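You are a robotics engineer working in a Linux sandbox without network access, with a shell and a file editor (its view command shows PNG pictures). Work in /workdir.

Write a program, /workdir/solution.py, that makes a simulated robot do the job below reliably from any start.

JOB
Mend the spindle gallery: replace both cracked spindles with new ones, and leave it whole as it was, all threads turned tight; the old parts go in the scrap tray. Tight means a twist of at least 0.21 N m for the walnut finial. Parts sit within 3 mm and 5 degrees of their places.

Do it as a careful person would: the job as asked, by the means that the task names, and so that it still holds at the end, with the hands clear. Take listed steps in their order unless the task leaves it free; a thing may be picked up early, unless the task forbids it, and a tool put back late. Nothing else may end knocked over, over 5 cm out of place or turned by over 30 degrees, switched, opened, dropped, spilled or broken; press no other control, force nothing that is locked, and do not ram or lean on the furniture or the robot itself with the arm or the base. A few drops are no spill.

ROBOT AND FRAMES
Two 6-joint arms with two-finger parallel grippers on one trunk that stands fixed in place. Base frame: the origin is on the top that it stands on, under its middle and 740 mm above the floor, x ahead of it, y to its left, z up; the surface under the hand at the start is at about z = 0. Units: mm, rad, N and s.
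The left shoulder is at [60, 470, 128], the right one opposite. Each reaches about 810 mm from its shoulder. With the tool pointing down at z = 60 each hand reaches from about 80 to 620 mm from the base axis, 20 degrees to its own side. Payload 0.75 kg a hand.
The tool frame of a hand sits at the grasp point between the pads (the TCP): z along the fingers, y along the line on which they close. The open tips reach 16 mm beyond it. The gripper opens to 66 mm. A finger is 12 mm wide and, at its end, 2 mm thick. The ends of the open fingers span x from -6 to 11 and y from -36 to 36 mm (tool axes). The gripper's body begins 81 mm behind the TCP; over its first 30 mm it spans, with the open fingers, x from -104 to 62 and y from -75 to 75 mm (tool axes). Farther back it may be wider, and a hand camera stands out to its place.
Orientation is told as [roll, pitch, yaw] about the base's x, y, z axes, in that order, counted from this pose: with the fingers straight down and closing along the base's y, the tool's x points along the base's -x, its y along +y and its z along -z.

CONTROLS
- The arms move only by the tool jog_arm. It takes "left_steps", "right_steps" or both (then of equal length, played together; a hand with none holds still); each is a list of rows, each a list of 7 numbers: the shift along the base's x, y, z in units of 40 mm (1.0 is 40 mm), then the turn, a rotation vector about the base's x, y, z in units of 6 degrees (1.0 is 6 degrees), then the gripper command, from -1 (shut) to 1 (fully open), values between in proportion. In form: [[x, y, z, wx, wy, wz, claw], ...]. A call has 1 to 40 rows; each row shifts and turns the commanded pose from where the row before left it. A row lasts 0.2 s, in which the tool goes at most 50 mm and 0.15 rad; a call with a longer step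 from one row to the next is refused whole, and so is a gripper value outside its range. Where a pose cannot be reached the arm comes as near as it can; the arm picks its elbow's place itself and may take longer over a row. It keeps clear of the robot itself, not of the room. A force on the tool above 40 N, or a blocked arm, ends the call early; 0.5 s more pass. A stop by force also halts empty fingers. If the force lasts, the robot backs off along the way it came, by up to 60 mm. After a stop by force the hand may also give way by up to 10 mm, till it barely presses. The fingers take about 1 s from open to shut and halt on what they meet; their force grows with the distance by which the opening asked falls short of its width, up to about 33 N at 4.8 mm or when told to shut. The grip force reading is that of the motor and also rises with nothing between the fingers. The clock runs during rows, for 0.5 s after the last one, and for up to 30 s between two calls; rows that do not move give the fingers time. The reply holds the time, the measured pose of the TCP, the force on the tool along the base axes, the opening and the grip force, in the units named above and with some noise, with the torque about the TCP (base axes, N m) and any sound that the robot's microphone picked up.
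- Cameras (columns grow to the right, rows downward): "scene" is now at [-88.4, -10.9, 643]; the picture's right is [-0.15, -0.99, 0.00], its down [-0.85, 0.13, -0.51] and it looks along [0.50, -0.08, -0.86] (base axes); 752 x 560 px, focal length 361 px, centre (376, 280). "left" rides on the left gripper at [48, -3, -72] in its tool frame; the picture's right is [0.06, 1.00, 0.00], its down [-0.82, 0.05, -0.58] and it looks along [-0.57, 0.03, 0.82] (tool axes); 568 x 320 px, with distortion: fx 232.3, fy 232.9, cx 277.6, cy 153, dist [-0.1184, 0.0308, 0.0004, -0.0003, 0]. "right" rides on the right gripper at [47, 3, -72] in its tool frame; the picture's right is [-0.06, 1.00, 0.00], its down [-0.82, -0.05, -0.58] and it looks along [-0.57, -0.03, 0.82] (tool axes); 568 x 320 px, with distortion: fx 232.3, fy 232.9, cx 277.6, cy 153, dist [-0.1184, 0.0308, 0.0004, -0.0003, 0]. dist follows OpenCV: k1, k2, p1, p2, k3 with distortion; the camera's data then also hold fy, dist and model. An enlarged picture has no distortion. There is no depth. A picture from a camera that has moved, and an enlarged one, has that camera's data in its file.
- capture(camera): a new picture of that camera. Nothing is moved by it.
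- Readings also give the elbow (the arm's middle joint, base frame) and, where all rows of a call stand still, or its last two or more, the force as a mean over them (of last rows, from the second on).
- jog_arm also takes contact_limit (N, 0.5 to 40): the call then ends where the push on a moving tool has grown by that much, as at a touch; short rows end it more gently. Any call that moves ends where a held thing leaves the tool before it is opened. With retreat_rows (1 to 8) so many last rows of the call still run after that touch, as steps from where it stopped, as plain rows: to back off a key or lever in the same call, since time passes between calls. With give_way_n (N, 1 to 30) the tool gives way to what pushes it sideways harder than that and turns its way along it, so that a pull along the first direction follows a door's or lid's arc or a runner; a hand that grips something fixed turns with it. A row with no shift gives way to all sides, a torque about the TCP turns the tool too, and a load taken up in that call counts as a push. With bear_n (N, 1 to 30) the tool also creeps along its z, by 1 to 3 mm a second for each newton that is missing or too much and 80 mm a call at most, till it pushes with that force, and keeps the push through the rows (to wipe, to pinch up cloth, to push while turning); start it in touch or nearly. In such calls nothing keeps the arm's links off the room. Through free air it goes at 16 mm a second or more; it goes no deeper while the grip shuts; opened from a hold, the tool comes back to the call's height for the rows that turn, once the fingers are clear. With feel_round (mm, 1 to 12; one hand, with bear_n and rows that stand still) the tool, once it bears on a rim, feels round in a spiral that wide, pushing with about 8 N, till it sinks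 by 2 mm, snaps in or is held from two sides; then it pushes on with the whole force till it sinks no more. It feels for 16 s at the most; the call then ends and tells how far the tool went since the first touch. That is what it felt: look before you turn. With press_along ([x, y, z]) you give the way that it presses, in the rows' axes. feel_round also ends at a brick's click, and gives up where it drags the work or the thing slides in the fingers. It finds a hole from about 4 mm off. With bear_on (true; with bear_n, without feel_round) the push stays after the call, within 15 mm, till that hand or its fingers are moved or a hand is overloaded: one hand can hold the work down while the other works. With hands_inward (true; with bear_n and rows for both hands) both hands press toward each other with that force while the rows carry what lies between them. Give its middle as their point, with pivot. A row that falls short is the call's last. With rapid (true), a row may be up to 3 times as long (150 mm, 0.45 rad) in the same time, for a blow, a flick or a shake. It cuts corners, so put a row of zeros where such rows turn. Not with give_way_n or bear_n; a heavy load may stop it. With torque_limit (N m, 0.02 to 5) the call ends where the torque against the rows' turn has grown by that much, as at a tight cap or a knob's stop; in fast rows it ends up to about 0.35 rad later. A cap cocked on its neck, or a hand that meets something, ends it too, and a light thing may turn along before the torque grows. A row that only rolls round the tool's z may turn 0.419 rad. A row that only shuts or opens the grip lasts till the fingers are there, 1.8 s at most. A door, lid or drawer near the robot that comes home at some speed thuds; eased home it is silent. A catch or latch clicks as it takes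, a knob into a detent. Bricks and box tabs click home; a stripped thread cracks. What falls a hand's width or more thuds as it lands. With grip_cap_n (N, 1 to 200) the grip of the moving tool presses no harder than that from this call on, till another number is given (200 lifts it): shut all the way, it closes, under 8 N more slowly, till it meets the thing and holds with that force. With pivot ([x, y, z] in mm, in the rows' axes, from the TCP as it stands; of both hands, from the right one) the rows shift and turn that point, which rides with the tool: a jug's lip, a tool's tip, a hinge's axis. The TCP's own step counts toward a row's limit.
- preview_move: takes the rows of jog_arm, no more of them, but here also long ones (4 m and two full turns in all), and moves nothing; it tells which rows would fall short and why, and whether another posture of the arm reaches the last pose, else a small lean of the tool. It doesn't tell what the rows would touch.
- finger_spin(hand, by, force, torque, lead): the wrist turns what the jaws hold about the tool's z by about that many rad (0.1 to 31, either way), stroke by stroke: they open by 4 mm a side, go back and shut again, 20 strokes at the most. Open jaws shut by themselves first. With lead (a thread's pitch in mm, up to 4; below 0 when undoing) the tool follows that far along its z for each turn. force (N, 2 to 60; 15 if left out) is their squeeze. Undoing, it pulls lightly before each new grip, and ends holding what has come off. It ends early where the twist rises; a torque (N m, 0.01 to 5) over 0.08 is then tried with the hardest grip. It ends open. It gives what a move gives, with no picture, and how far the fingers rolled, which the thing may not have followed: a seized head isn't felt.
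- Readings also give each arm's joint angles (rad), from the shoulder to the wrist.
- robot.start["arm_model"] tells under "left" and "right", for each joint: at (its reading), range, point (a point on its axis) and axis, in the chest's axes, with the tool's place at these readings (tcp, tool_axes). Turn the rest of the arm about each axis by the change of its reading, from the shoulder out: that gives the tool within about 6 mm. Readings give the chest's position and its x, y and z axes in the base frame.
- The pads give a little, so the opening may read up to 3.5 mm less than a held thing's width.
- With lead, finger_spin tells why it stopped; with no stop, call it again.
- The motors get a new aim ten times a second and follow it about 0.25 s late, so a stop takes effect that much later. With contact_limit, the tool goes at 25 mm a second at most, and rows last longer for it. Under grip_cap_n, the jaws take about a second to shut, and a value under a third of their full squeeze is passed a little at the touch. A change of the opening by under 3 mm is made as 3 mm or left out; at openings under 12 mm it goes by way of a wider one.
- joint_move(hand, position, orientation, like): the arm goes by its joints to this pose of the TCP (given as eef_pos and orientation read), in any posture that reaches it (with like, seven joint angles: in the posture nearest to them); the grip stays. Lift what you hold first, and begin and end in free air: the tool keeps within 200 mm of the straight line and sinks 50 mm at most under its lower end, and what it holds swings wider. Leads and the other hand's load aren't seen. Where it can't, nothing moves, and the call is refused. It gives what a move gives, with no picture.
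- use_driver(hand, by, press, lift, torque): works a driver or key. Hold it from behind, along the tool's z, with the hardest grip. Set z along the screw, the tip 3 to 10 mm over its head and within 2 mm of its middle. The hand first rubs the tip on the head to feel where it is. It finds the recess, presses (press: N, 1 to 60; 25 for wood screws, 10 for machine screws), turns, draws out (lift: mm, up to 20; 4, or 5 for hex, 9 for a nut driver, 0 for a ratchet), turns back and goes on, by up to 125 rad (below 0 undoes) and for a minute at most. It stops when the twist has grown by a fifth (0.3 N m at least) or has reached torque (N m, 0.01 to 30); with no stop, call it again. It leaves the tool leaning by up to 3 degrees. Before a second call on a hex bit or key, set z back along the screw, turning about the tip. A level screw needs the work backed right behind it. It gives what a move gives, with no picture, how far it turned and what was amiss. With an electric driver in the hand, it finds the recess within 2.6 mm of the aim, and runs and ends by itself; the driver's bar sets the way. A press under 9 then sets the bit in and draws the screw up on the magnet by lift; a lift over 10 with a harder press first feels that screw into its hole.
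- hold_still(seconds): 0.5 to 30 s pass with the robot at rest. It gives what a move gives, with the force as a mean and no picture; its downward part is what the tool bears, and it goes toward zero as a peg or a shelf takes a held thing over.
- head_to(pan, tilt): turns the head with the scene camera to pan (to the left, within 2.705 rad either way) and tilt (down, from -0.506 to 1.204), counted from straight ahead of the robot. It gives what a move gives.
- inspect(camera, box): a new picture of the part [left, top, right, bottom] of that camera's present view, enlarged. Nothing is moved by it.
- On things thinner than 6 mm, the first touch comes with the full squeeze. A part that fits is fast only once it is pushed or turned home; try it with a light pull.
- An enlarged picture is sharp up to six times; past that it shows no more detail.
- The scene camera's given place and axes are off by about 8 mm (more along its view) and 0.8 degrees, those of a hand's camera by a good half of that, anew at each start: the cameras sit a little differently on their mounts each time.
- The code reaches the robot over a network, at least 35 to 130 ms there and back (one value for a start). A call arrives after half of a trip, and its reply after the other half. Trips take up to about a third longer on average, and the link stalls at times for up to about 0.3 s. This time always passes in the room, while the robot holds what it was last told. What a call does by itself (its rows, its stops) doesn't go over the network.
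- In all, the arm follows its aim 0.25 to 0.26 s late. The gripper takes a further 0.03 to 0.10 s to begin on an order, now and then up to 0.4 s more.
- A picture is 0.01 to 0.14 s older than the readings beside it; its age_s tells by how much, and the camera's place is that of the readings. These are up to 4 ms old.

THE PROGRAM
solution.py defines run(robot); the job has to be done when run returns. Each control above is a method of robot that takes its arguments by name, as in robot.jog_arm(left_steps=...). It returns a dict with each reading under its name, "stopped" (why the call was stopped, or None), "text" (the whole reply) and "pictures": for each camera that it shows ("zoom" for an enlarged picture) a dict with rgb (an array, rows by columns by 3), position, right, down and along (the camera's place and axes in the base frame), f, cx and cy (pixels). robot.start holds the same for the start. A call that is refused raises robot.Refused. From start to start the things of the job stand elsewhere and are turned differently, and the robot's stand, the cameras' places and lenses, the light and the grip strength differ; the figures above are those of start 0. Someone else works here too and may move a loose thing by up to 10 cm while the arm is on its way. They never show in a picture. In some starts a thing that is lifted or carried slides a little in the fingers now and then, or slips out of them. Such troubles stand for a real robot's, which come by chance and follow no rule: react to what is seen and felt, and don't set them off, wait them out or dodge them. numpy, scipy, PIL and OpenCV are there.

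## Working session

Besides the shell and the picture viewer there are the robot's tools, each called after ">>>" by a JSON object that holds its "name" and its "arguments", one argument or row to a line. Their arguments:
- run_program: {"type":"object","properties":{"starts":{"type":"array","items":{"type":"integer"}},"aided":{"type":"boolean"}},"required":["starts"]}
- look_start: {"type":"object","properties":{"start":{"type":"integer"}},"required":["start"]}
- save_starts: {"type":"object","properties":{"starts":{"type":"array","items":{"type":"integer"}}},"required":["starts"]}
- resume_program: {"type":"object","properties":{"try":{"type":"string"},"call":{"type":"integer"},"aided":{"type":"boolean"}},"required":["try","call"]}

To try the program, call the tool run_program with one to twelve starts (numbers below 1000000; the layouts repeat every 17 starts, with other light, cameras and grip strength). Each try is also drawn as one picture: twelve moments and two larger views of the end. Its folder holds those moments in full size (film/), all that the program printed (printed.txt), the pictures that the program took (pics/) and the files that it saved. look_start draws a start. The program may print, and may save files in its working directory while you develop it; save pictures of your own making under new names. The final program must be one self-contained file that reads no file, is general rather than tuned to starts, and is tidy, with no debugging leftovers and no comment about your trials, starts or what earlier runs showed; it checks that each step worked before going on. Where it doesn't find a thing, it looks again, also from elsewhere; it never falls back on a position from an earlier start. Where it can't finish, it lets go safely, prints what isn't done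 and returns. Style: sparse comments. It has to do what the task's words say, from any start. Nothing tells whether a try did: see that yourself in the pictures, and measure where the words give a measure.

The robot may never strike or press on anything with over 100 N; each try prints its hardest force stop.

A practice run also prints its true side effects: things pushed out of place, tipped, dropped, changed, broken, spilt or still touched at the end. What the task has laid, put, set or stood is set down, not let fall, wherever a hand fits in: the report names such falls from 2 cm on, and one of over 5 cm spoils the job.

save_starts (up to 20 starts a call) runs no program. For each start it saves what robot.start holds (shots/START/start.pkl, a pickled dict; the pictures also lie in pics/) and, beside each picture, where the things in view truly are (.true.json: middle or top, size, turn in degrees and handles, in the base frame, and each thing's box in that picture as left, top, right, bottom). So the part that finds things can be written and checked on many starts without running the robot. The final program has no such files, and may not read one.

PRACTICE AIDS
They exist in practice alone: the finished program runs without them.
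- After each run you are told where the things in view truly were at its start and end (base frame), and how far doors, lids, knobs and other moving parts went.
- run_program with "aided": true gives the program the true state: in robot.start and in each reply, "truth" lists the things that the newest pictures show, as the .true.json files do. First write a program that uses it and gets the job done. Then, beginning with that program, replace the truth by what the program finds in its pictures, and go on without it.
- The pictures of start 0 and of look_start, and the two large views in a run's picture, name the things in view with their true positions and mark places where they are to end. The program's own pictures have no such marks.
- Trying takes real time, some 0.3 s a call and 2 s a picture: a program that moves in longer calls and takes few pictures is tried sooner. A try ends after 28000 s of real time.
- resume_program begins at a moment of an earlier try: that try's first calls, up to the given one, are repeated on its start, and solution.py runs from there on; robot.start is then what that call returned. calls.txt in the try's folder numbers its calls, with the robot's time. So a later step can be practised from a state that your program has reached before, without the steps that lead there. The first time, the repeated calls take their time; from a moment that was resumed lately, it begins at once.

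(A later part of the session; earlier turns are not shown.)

```bash
cd /workdir && ls && wc -l src/*.py dev/*.py && cat src/a_geom.py src/a2_parts.py
```

```text
dev
mont.py
pics
runs
shots
solution.py
src
start0
   53 src/a2_parts.py
  216 src/a_geom.py
  348 src/b_vision.py
  254 src/c_arm.py
  175 src/d_find.py
   19 dev/an1.py
    5 dev/an10.py
   25 dev/an11.py
   14 dev/an12.py
   20 dev/an13.py
   16 dev/an14.py
   18 dev/an2.py
   27 dev/an3.py
   24 dev/an4.py
   46 dev/an5.py
   11 dev/an6.py
   35 dev/an7.py
   16 dev/an8.py
   34 dev/an9.py
   54 dev/hooks.py
   45 dev/kin.py
   24 dev/lib.py
    4 dev/mk.py
   16 dev/survey.py
   14 dev/t1.py
   32 dev/x1.py
   19 dev/x2.py
   26 dev/x3.py
   29 dev/x4.py
   17 dev/x5.py
   30 dev/x6.py
 1666 total
"""Mend the spindle gallery: swap both cracked spindles, refit the handrail, tighten the finial."""
import functools

import cv2
import numpy as np
from scipy.spatial.transform import Rotation

DEG = np.pi / 180
UP = np.array([0.0, 0.0, 1.0])


class Trouble(Exception):
    """A step could not be done."""


# ---------------------------------------------------------------- poses

def turn(v):
    return cv2.Rodrigues(np.asarray(v, float))[0]


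def rotvec(R):
    return Rotation.from_matrix(R).as_rotvec()


def pose(p=(0, 0, 0), R=None, yaw=0.0):
    T = np.eye(4)
    T[:3, :3] = turn(UP * yaw) if R is None else R
    T[:3, 3] = p
    return T


def inv(T):
    return pose(-T[:3, :3].T @ T[:3, 3], T[:3, :3].T)


def apply(T, p):
    return np.asarray(p, float) @ T[:3, :3].T + T[:3, 3]


def shifted(T, d):
    return pose(T[:3, 3] + d, T[:3, :3])


def yaw_of(T):
    return np.arctan2(T[1, 0], T[0, 0])


def tilt_of(T):
    return np.arccos(min(1.0, abs(T[2, 2])))


def wrap(a, period=2 * np.pi):
    return (a + period / 2) % period - period / 2


def unit(v):
    return v / (np.linalg.norm(v, axis=-1, keepdims=True) + 1e-12)


def heading(a):
    return np.array([np.cos(a), np.sin(a), 0.0])


def ramp(x, low, high):
    return np.clip((x - low) / (high - low), 0, 1)


def grid(*axes):
    return np.stack(np.meshgrid(*axes, indexing="ij"), -1).reshape(-1, len(axes))


def tool_pose(p, yaw, lean=0.0):
    """Fingers down; a positive lean swings the tips away from the camera's side."""
    return pose(p, turn(UP * yaw) @ turn([0, -lean, 0]) @ np.diag([-1.0, 1, -1]))


# ---------------------------------------------------------------- shapes

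class Box:
    def __init__(self, centre, size, foot_edges=True):
        self.c, self.h, self.foot_edges = np.array(centre, float), np.array(size, float) / 2, foot_edges

    def edges(self, eye, step):
        """Points, tangents and outward directions of the edges that face the eye."""
        out = []
        e = eye - self.c
        for k, i, j in ((0, 1, 2), (1, 0, 2), (2, 0, 1)):
            n = max(2, int(2 * self.h[k] / step))
            for si in (-1, 1):
                for sj in (-1, 1):
                    front = si * e[i] > self.h[i], sj * e[j] > self.h[j]
                    if not any(front) or (j == 2 and sj < 0 and not self.foot_edges):
                        continue
                    P, D, N = np.zeros((3, n, 3))
                    P[:, k] = ((np.arange(n) + 0.5) / n * 2 - 1) * (self.h[k] - 1)
                    P[:, i], P[:, j], D[:, k] = si * self.h[i], sj * self.h[j], 1
                    if not all(front):
                        N[:, i], N[:, j] = si, sj
                    out.append((P + self.c, D, N))
        return out

    def hides(self, P, eye):
        d = eye - P
        d = np.where(np.abs(d) < 1e-9, 1e-9, d)
        a, b = (self.c - self.h + 0.1 - P) / d, (self.c + self.h - 0.1 - P) / d
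        return np.maximum(np.minimum(a, b).max(1), 0) < np.minimum(np.maximum(a, b).min(1), 1)

    def distance(self, P):
        d = np.abs(P - self.c) - self.h
        return np.linalg.norm(np.maximum(d, 0), axis=-1) + np.minimum(d.max(-1), 0)


class Turned:
    """A solid of revolution about z; the profile is (radius, height), rising."""

    def __init__(self, profile, at=(0, 0, 0)):
        self.rz, self.c = np.array(profile, float), np.array(at, float)

    def edges(self, eye, step):
        e = eye - self.c
        rho, phi = np.hypot(e[0], e[1]), np.arctan2(e[1], e[0])
        rz = np.vstack([[0, self.rz[0, 1]], self.rz, [0, self.rz[-1, 1]]])
        seg = np.diff(rz, axis=0)
        nrm = unit(np.c_[seg[:, 1], -seg[:, 0]])
        out = []
        for k in range(1, len(seg)):
            r, z = rz[k]
            a, b = nrm[k - 1], nrm[k]
            th = np.linspace(0, 2 * np.pi, max(12, int(2 * np.pi * r / step * 1.5)), endpoint=False)
            fa, fb = (m[0] * (rho * np.cos(th - phi) - r) + m[1] * (e[2] - z) > 0 for m in (a, b))
            convex = a[0] * b[1] - a[1] * b[0] > 0
            rim = (fa != fb) & convex
            keep = rim | (fa & fb & convex & (a @ b < 0.5))
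            c, s, m = np.cos(th[keep]), np.sin(th[keep]), unit(a + b)
            out.append((np.c_[r * c, r * s, z + 0 * c] + self.c, np.c_[-s, c, 0 * c],
                        np.c_[m[0] * c, m[0] * s, m[1] + 0 * c] * rim[keep, None]))
            if k < len(seg) - 1 and b[0] * rho > 1e-6:
                cos = (b[0] * r - b[1] * (e[2] - z)) / (b[0] * rho)
                n = int(np.hypot(*seg[k]) / step * 1.5 + 0.5)
                if abs(cos) < 1 and n:
                    q = rz[k] + np.outer((np.arange(n) + 0.5) / n, seg[k])
                    for t in (phi + np.arccos(cos), phi - np.arccos(cos)):
                        M = np.array([heading(t), UP])
                        out.append((q @ M + self.c, np.tile(unit(seg[k]) @ M, (n, 1)), np.tile(b @ M, (n, 1))))
        return out

    def hides(self, P, eye):
        p, d = P - self.c, eye - P
        (z0, z1), big = self.rz[[0, -1], 1], self.rz[:, 0].max()
        a, b = (d[:, :2] ** 2).sum(1) + 1e-9, (p[:, :2] * d[:, :2]).sum(1)
        disc = b * b - a * ((p[:, :2] ** 2).sum(1) - big ** 2)
        root = np.sqrt(np.maximum(disc, 0))
        dz = np.where(np.abs(d[:, 2]) < 1e-9, 1e-9, d[:, 2])
        ta, tb = (z0 + 0.1 - p[:, 2]) / dz, (z1 - 0.1 - p[:, 2]) / dz
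        lo = np.maximum.reduce([(-b - root) / a, np.minimum(ta, tb), 0 * a])
        hi = np.minimum.reduce([(-b + root) / a, np.maximum(ta, tb), 0 * a + 1])
        hit = (disc > 0) & (lo < hi)
        t = lo[hit, None] + (hi - lo)[hit, None] * np.linspace(0, 1, 40)
        q = p[hit, None] + t[..., None] * d[hit, None]
        hit[hit] = (np.hypot(q[..., 0], q[..., 1]) < np.interp(q[..., 2], self.rz[:, 1], self.rz[:, 0]) - 0.2).any(1)
        return hit

    def distance(self, P):
        p = P - self.c
        z = np.linspace(self.rz[0, 1], self.rz[-1, 1], 24)
        out = np.hypot(p[..., :1], p[..., 1:2]) - np.interp(z, self.rz[:, 1], self.rz[:, 0])
        return np.hypot(np.maximum(out, 0), p[..., 2:] - z).min(-1)


class Mark:
    """Edges without a body."""

    def hides(self, P, eye):
        return np.zeros(len(P), bool)

    def distance(self, P):
        return np.full(P.shape[:-1], np.inf)


class Bulk(Box):
    """A body to keep clear of, without edges."""

    hides = Mark.hides

    def edges(self, eye, step):
        return []


class Hole(Mark):
    """The mouth of a hole in a face that looks up."""

    def __init__(self, radius, at):
        self.r, self.c = radius, np.array(at, float)

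    def edges(self, eye, step):
        if eye[2] <= self.c[2]:
            return []
        th = np.linspace(0, 2 * np.pi, max(12, int(9 * self.r / step)), endpoint=False)
        c, s = np.cos(th), np.sin(th)
        return [(np.c_[c, s, 0 * c] * self.r + self.c, np.c_[-s, c, 0 * c], np.zeros((len(c), 3)))]


class Wire(Mark):
    """A line of corners that is always in sight."""

    def __init__(self, corners):
        self.corners = np.array(corners, float)
        self.c = self.corners.mean(0)

    def edges(self, eye, step):
        out = []
        for a, b in zip(self.corners, self.corners[1:]):
            n = max(1, int(2 * np.linalg.norm(b - a) / step))
            out.append((a + np.outer((np.arange(n) + 0.5) / n, b - a), np.tile(unit(b - a), (n, 1)), np.zeros((n, 3))))
        return out


# ---------------------------------------------------------------- the parts (mm)

SLOTS = (-126.0, -84.0, -42.0, 42.0, 84.0, 126.0)
BASE_TOP, RAIL_SEAT, RAIL_TOP, STUD_TOP, HOLDER_TOP = 30.0, 126.0, 144.0, 154.0, 22.0
TENON, SPINDLE_LENGTH = 10.0, 116.0
HOLDER_SLOTS = [(x, y) for x in (-69.0, -23.0, 23.0, 69.0) for y in (-25.0, 25.0)]

BASE = [Box((0, 0, 19), (300, 44, 22), False), Box((-112, 0, 4), (28, 96, 8), False),
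        Box((112, 0, 4), (28, 96, 8), False), Box((0, 0, 78), (22, 22, 96), False),
        Turned([(4, RAIL_SEAT), (4, STUD_TOP)])] + [Hole(5.5, (x, 0, BASE_TOP)) for x in SLOTS]
RAIL = [Box((0, 0, 9), (300, 32, 18)), Hole(5, (0, 0, 18))]
HALF_SPINDLE = [(3.6, 0), (5, 1.6), (5, 10), (9, 10.01), (9, 19), (6.5, 22.5), (8.2, 26), (6.6, 30.5), (9.5, 48)]
SPINDLE = [Turned(HALF_SPINDLE + [(r, SPINDLE_LENGTH - z) for r, z in HALF_SPINDLE[::-1]])]
FINIAL = [Turned([(12, 0), (12, 3.5), (16.5, 8.5), (16.5, 22.5), (12.3, 30), (5, 33.5)])]
HOLDER = [Box((0, 0, 11), (184, 96, 22), False)] + [Hole(5.5, (x, y, HOLDER_TOP)) for x, y in HOLDER_SLOTS]
TRAY = [Wire([(x, -85, 30), (x, 85, 30)]) for x in (-65, 65)] + [Wire([(-55, y, 30), (55, y, 30)]) for y in (-95, 95)]
TRAY += [Bulk((x, 0, 15), (5, 190, 30)) for x in (-62.5, 62.5)] + [Bulk((0, y, 15), (130, 5, 30)) for y in (-92.5, 92.5)]
LEAFLET_FACE = [(-210, -91, 0), (210, -91, 0), (210, 57, 265), (-210, 57, 265)]
LEAFLET = [Wire(LEAFLET_FACE + LEAFLET_FACE[:1])]
LEAFLET += [Bulk((0, 2.5 + 7.4 * k, 13.25 * (k + 1)), (420, 187 - 14.8 * k, 26.5 * (k + 1))) for k in range(10)]
STAND = [Turned([(58, 0), (58, 50), (36, 80), (36, 660)])]
STAND += [Turned([(135, 0), (135, 15), (90, 16), (90, 170)], (60, y, 0)) for y in (-470, 470)]


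def rectangle(length, width, z):
    return [(-length / 2, -width / 2, z), (length / 2, -width / 2, z), (length / 2, width / 2, z), (-length / 2, width / 2, z)]


def finger_corners(width, side, length=25.0):
    """Outline of a fingertip as its own hand's camera sees it, in the tool frame."""
    y = width / 2 - 0.05
    return np.array([(8.05 + 0.2 * length, y + 1.55 + 0.457 * length, 16 - length), (8.05, y + 1.55, 16), (8.05, y, 16),
                     (-2.05, y, 16), (-2.05 - 0.358 * length, y + 0.1 * length, 16 - length)]) * [1, side, 1]


def frustum(near, far, count):
    """Points that fill the space between two rectangles, each given as x0, x1, y0, y1, z."""
    a, b, c = grid(*(np.linspace(0, 1, n) for n in count)).T
    x0, x1, y0, y1, z = (np.outer(1 - c, near) + np.outer(c, far)).T
    return np.c_[x0 + a * (x1 - x0), y0 + b * (y1 - y0), z]


@functools.lru_cache(None)
def hand_parts(width):
    """Point clouds in the tool frame: two fingertips, their roots, the body, the camera and the wrist."""
    y = width / 2
    tip, knuckle, root = (-6, 9, y, y + 2, 16), (-16, 16, y, y + 20, -22), (-34, 28, y, y + 42, -81)
    parts = [frustum(a, b, (4, 2, 6)) * [1, s, 1] for a, b in ((tip, knuckle), (knuckle, root)) for s in (1, -1)]
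    return parts + [frustum((-104, 62, -75, 75, -81), (-104, 62, -75, 75, -130), (9, 8, 2)),
                    frustum((35, 70, -24, 24, -58), (35, 85, -24, 24, -110), (3, 3, 2)),
                    frustum((-45, 45, -45, 45, -130), (-45, 45, -45, 45, -240), (3, 3, 4))]
```

```bash
cd /workdir && cat src/b_vision.py
```

```text
# ---------------------------------------------------------------- pictures

class Node:
    """A frame that may ride on another one and may carry shapes."""

    def __init__(self, name, T=None, shapes=(), parent=None):
        self.name, self.shapes, self.parent = name, list(shapes), parent
        self.T = np.eye(4) if T is None else T

    @property
    def world(self):
        return self.T if self.parent is None else self.parent.world @ self.T

    @property
    def at(self):
        return self.world[:3, 3].copy()

    def chain(self):
        return [self] + (self.parent.chain() if self.parent else [])

    def attach(self, parent, world=None):
        world = self.world if world is None else world
        self.parent, self.T = parent, world if parent is None else inv(parent.world) @ world

    def basis(self):
        """The small motion, in base axes, that each of the node's six parameters makes."""
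        return np.eye(6) if self.parent is None else np.kron(np.eye(2), self.parent.world[:3, :3])

    def nudge(self, d):
        self.T = pose(self.T[:3, 3] + d[:3], turn(d[3:]) @ self.T[:3, :3])

    def distance(self, P):
        local = apply(inv(self.world), P)
        return np.min([shape.distance(local) for shape in self.shapes], axis=0)


def spread(shift, tilt=0.0, yaw=0.0, height=None):
    """Covariance of a node's pose: mm and degrees."""
    s = np.array([shift, shift, shift if height is None else height, tilt * DEG, tilt * DEG, yaw * DEG])
    return np.diag(s ** 2)


def flat(shift, yaw=0.0):
    return spread(shift, 0, yaw, 0)


class Belief:
    """The joint covariance of all nodes whose pose is uncertain."""

    def __init__(self):
        self.nodes, self.cov = [], np.zeros((0, 0))

    def block(self, node):
        i = 6 * self.nodes.index(node)
        return slice(i, i + 6)

    def loosen(self, node, cov):
        if node not in self.nodes:
            self.nodes, self.cov = self.nodes + [node], np.pad(self.cov, (0, 6))
        self.cov[self.block(node), self.block(node)] += cov

    def fix(self, node):
        if node in self.nodes:
            self.cov = np.delete(np.delete(self.cov, self.block(node), 0), self.block(node), 1)
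            self.nodes = [n for n in self.nodes if n is not node]

    def reset(self, node, cov):
        self.fix(node)
        self.loosen(node, cov)

    def save(self):
        return self.nodes, self.cov.copy(), [dict(vars(n)) for n in self.nodes]

    def restore(self, saved):
        self.nodes, self.cov = saved[0], saved[1].copy()
        for node, state in zip(self.nodes, saved[2]):
            vars(node).update(state)


def camera_pose(pic):
    axes = np.array([pic["right"], pic["down"], pic["along"]]).T
    return pose(pic["position"], Rotation.from_matrix(axes).as_matrix())


class View:
    """A picture, with the node of the camera that took it."""

    def __init__(self, pic, camera):
        self.camera, self.rgb = camera, np.asarray(pic["rgb"])
        self.f = np.array([pic["f"], pic.get("fy", pic["f"])])
        self.c = np.array([pic["cx"], pic["cy"]]) - 0.5
        self.dist = np.array(pic.get("dist", np.zeros(5)), float)
        self.size = np.array(self.rgb.shape[1::-1])
        self.smooth = cv2.GaussianBlur(self.rgb.astype(np.float32), (0, 0), 0.7)
        r, g, b = cv2.split(self.smooth)
        self.grey = (r + g + b) / 3
        self.planes = np.dstack([self.grey, 1.2 * (r - b), 1.5 * (r - g)])
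        self.blind = np.zeros(self.grey.shape, bool)
        self._relief = {}

    def pixel(self, Q):
        """Pixels of points given in the camera's axes."""
        xy = Q[..., :2] / np.maximum(Q[..., 2:], 1.0)
        if self.dist.any():
            k1, k2, p1, p2, k3 = self.dist
            x, y = xy[..., 0], xy[..., 1]
            r2 = np.minimum(x * x + y * y, 4.0)
            k = 1 + r2 * (k1 + r2 * (k2 + r2 * k3))
            xy = np.stack([x * k + 2 * p1 * x * y + p2 * (r2 + 2 * x * x),
                           y * k + p1 * (r2 + 2 * y * y) + 2 * p2 * x * y], -1)
        return xy * self.f + self.c

    def project(self, P):
        return self.pixel(apply(inv(self.camera.world), P))

    def on_plane(self, uv, z):
        K = np.array([[self.f[0], 0, self.c[0]], [0, self.f[1], self.c[1]], [0, 0, 1]])
        xy = cv2.undistortPoints(np.array(uv, float).reshape(-1, 1, 2), K, self.dist)[:, 0]
        C = self.camera.world
        d = np.c_[xy, np.ones(len(xy))] @ C[:3, :3].T
        return C[:3, 3] + d * ((z - C[2, 3]) / d[:, 2:])

    def sees(self, uv, margin=2):
        ok = ((uv >= margin) & (uv <= self.size - 1 - margin)).all(-1)
        u, v = np.moveaxis(np.clip(uv, 0, self.size - 1).round().astype(int), -1, 0)
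        return ok & ~self.blind[v, u]

    def cover(self, polygon, margin=3):
        """Mark a polygon of pixels as hidden by the robot."""
        mask = np.zeros(self.blind.shape, np.uint8)
        cv2.fillPoly(mask, [np.clip(polygon, -2e4, 2e4).round().astype(np.int32)], 1)
        self.blind |= cv2.dilate(mask, np.ones((2 * margin + 1,) * 2, np.uint8)) > 0

    def cover_hull(self, P):
        Q = apply(inv(self.camera.world), P)
        if (Q[:, 2] > 30).sum() > 2:
            self.cover(cv2.convexHull(self.pixel(Q[Q[:, 2] > 30]).astype(np.float32))[:, 0])

    @staticmethod
    def read(img, uv):
        line = uv.reshape(-1, 2).astype(np.float32)
        maps = np.pad(line, ((0, -len(line) % 512 or 512), (0, 0))).reshape(-1, 512, 2)
        out = cv2.remap(img, maps, None, cv2.INTER_LINEAR, borderMode=cv2.BORDER_REPLICATE)
        return out.reshape(-1, *img.shape[2:])[:len(line)].reshape(uv.shape[:-1] + img.shape[2:])

    def tint(self, name):
        """How well each pixel has a colour, 0 to 1, judged against the grey bench top."""
        uv = self.project(grid(np.arange(80, 480, 10.0), np.arange(-380, 380, 10.0), [0.0]))
        top = self.read(self.smooth, uv[self.sees(uv)]) + 4
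        top = top[(np.ptp(top, axis=1) < 0.3 * top.max(1, initial=0)) & (top.min(1, initial=255) > 50)]
        r, g, b = cv2.split(np.log((self.smooth + 4) / (np.median(top, 0) if len(top) > 20 else 130)).astype(np.float32))
        red = ramp(r - 2 * g + b, 0.3, 0.5)
        wood = ramp(r - b, 0.18, 0.35) * (1 - red) * ramp(r, -1.6, -1.2)
        return {"red": red, "wood": wood, "pale": ramp(g, -0.3, 0.15) * (1 - wood) * (1 - red),
                "grey": ramp(g, -0.9, -0.6) * (1 - wood) * (1 - red)}[name]

    def relief(self, blur):
        """Edge strength, 0 to 1, for eight edge directions, spread over blur pixels."""
        if blur not in self._relief:
            scale = 1 / (cv2.GaussianBlur(self.grey, (0, 0), 2) + 25)[..., None]
            gx, gy = (cv2.Sobel(self.planes, cv2.CV_32F, *o, scale=0.125) * scale for o in ((1, 0), (0, 1)))
            xx, xy, yy = (gx * gx).sum(2), (gx * gy).sum(2), (gy * gy).sum(2)
            size, angle = np.sqrt(xx + yy), 0.5 * np.arctan2(2 * xy, xx - yy)
            size = size ** 2 / (size ** 2 + 0.08 ** 2) * ~self.blind
            disc = cv2.getStructuringElement(cv2.MORPH_ELLIPSE, (2 * int(blur / 2) + 1,) * 2)
            self._relief[blur] = np.array([
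                cv2.GaussianBlur(cv2.dilate((size * np.cos(angle - k * np.pi / 8) ** 12).astype(np.float32), disc),
                                 (0, 0), 0.6 * blur) for k in range(8)])
        return self._relief[blur]


def hidden(P, eye, things):
    out = np.zeros(len(P), bool)
    for thing in things:
        back = inv(thing.world)
        local, e = apply(back, P), apply(back, eye)
        for shape in thing.shapes:
            out |= shape.hides(local, e)
    return out


class Outline:
    """The visible edge points of some things in one view."""

    def __init__(self, view, things, blockers=(), spacing=5.0):
        self.view, self.things = view, things
        eye = view.camera.at
        parts = [(np.zeros((0, 3)),) * 3 + (np.zeros(0, int),)]
        for k, thing in enumerate(things):
            e = apply(inv(thing.world), eye)
            for shape in thing.shapes:
                step = np.clip(spacing * np.linalg.norm(e - shape.c) / view.f[0], 1.0, 12)
                parts += [(P, D, N, np.full(len(P), k)) for P, D, N in shape.edges(e, step)]
        self.P, self.D, self.N, self.owner = (np.concatenate(a) for a in zip(*parts))
        W = self.placed(self.P)
        self.keep(view.sees(view.project(W)) & (apply(inv(view.camera.world), W)[:, 2] > 20))
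        self.keep(~hidden(self.placed(self.P), eye, list(things) + [b for b in blockers if b not in things]))
        uv = view.project(self.placed(self.P))
        along = view.project(self.placed(self.P + 0.1 * self.D)) - uv
        self.normal = unit(along)[:, ::-1] * [1, -1]
        out = ((view.project(self.placed(self.P + 0.1 * self.N)) - uv) * self.normal).sum(1)
        self.normal[out < 0] *= -1

    def keep(self, mask):
        self.P, self.D, self.N, self.owner = self.P[mask], self.D[mask], self.N[mask], self.owner[mask]

    def placed(self, P):
        W = np.zeros_like(P)
        for k, thing in enumerate(self.things):
            W[self.owner == k] = apply(thing.world, P[self.owner == k])
        return W

    def jacobian(self, free):
        """Change of each point's pixel place with the six small motions of each free node."""
        W = self.placed(self.P)
        uv = self.view.project(W)
        G = np.stack([(self.view.project(W + 0.01 * e) - uv) / 0.01 for e in np.eye(3)], -1)
        J = np.zeros((len(W), 2, 6 * len(free)))
        for i, node in enumerate(free):
            sign = np.array([node in t.chain() for t in self.things], float)[self.owner]
            sign = sign - (node in self.view.camera.chain())
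            if sign.any():
                motion = np.concatenate([G, np.cross((W - node.at)[:, None], G)], 2)
                J[..., 6 * i:6 * i + 6] = motion @ node.basis() * sign[:, None, None]
        return uv, J

    def search(self, uv, reach):
        """Offset along the normal to the likeliest edge, and how clear that edge is."""
        if not len(uv):
            return np.zeros(0), np.zeros(0)
        s = np.arange(-np.ceil(2 * reach + 3), np.ceil(2 * reach + 3) + 0.1, 0.5)
        line = uv[:, None] + s[:, None] * self.normal[:, None]
        side = self.normal[:, None, ::-1] * [1, -1]
        prof = sum(View.read(self.view.planes, line + k * side) for k in (-1.5, 0, 1.5)) / 3
        level = cv2.blur(np.ascontiguousarray(prof[..., 0]), (13, 1))[:, 1:-1] + 25
        raw = np.linalg.norm(prof[:, 2:] - prof[:, :-2], axis=2)
        g = raw / level * self.view.sees(line[:, 1:-1], 1)
        peak = (raw[:, 1:-1] > raw[:, :-2]) & (raw[:, 1:-1] >= raw[:, 2:])
        clear = g[:, 1:-1] ** 2 / (g[:, 1:-1] ** 2 + 0.06 ** 2) * peak
        k = (clear * np.exp(-0.5 * (s[2:-2] / (reach + 0.5)) ** 2)).argmax(1)
        n = np.arange(len(uv))
        a, b, c = raw[n, k], raw[n, k + 1], raw[n, k + 2]
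        return s[k + 2] + 0.25 * np.clip((a - c) / np.minimum(a - 2 * b + c, -1e-6), -1, 1), clear[n, k]


class Fit:
    """Updates the belief so that the things' edges lie on the pictures' edges."""

    def __init__(self, belief, views, things, blockers=(), coarse=True):
        self.views, self.things, self.blockers, self.free = views, things, blockers, belief.nodes
        scale = np.sqrt(np.diag(belief.cov)) + 1e-9
        w, v = np.linalg.eigh(belief.cov / np.outer(scale, scale))
        self.root = scale[:, None] * (v * np.sqrt(np.maximum(w, 0)))[:, w > 1e-9]
        self.z = np.zeros(self.root.shape[1])
        if coarse:
            self.seek()
        belief.cov = self.root @ np.linalg.inv(self.refine()) @ self.root.T
        self.surprise = float(np.linalg.norm(self.z))

    def outlines(self, spacing):
        return [Outline(v, self.things, self.blockers, spacing) for v in self.views]

    def step(self, dz):
        self.z = self.z + dz
        for node, d in zip(self.free, (self.root @ dz).reshape(-1, 6)):
            node.nudge(d)

    def seek(self):
        """Random search over those few directions of the belief that move the edges most."""
        rng = np.random.default_rng(0)
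        axes = None
        for _ in range(7):
            lines = [(o,) + o.jacobian(self.free) for o in self.outlines(9.0) if len(o.P)]
            if not lines:
                return
            if axes is None:
                A = np.concatenate([J.reshape(-1, J.shape[2]) for _, _, J in lines]) @ self.root
                w, v = np.linalg.eigh(A.T @ A / len(A))
                axes = v[:, w >= min(0.1, w[-1])]
                cov = 1.2 * np.eye(axes.shape[1])
            Z = rng.multivariate_normal(np.zeros(len(cov)), cov, 700, method="eigh")
            score, count, widest = 0.0, 0, 0.0
            for o, uv, J in lines:
                moves = np.einsum("pij,sj->spi", J @ (self.root @ axes), Z, optimize=True)
                width = np.sqrt(np.quantile(((moves * o.normal).sum(2) ** 2).mean(0), 0.65))
                widest = max(widest, width)
                maps = o.view.relief(2 ** int(np.clip(np.log2(0.4 * width + 1e-6) + 0.5, 0, 4)))
                k = np.round(np.arctan2(o.normal[:, 1], o.normal[:, 0]) * 8 / np.pi).astype(int) % 8
                q = uv + moves
                u, v = np.moveaxis(np.clip(q, 0, o.view.size - 1).round().astype(int), -1, 0)
                score, count = score + np.where(o.view.sees(q), maps[k, v, u], 0.15).sum(1), count + len(uv)
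            if widest < 1.5:
                return
            best = Z[np.argsort(0.002 * ((Z + self.z @ axes) ** 2).sum(1) - score / count)[:35]]
            self.step(axes @ best[:12].mean(0))
            cov = 0.85 * np.atleast_2d(np.cov(best.T)) + 0.1 * cov

    def refine(self):
        for reach in (4.0, 2.5, 1.5, 1.0):
            lines = self.outlines(5.0)
            for _ in range(2):
                rows = []
                for o in lines:
                    uv, J = o.jacobian(self.free)
                    rows.append(((J * o.normal[..., None]).sum(1) @ self.root, *o.search(uv, reach), o.owner))
                A, r, clear, self.owner = (np.concatenate(a) for a in zip(*rows))
                dz = 0 * self.z
                for _ in range(4):
                    w = clear / (1 + ((r - A @ dz) / (0.6 * reach)) ** 2) ** 2 / 1.5 ** 2
                    H = (A.T * w) @ A + np.eye(len(dz))
                    dz = np.linalg.solve(H, (A.T * w) @ r - self.z)
                self.step(dz)
        self.hits = (np.abs(r - A @ dz) < 1.2) & (clear > 0.25)
        return H

    def support(self, *things):
        """Number of the things' edge points that were found, and their share of those expected."""
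        mine = np.isin(self.owner, [self.things.index(t) for t in things or self.things])
        return int(self.hits[mine].sum()), float(self.hits[mine].sum() / max(1, mine.sum()))


def sweep(view, patch, colour, centres, yaws, count=4):
    """The likeliest poses on the bench for a flat four-cornered patch of this colour."""
    patch, tint, maps = np.array(patch, float), view.tint(colour), view.relief(4)
    a, b = grid(np.linspace(0.1, 0.9, 5), np.linspace(0.2, 0.8, 3)).T
    inner = patch[0] + np.outer(a, patch[1] - patch[0]) + np.outer(b, patch[3] - patch[0])
    uv = view.project(centres + UP * patch[:, 2].mean())
    centres = centres[view.sees(uv) & (view.read(cv2.blur(tint, (7, 7)), uv) > 0.25)]
    found = []
    for yaw in yaws:
        T = pose(yaw=yaw)
        inside = view.read(tint, view.project(centres[:, None] + apply(T, inner))).mean(1)
        c, inside = centres[inside > 0.45], inside[inside > 0.45]
        corners = view.project(c[:, None] + apply(T, patch))
        side = np.roll(corners, -1, 1) - corners
        q = corners[:, :, None] + side[:, :, None] * np.linspace(0.08, 0.92, 7)[:, None]
        k = np.round(np.arctan2(side[..., 0], -side[..., 1]) * 8 / np.pi).astype(int)[..., None] % 8
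        u, v = np.moveaxis(np.clip(q, 0, view.size - 1).round().astype(int), -1, 0)
        edges = np.where(view.sees(q), maps[k, v, u], 0.25).mean(2)
        score = np.sqrt(inside) * (edges + 0.1).prod(1) ** 0.25
        found += [(score[i], c[i], yaw) for i in np.argsort(-score)[:12]]
    best = []
    for _, c, yaw in sorted(found, key=lambda f: -f[0]):
        if all(np.linalg.norm(c - T[:3, 3]) > 20 or abs(wrap(yaw - yaw_of(T))) > 0.3 for T in best):
            best.append(pose(c, yaw=yaw))
    return best[:count]
```

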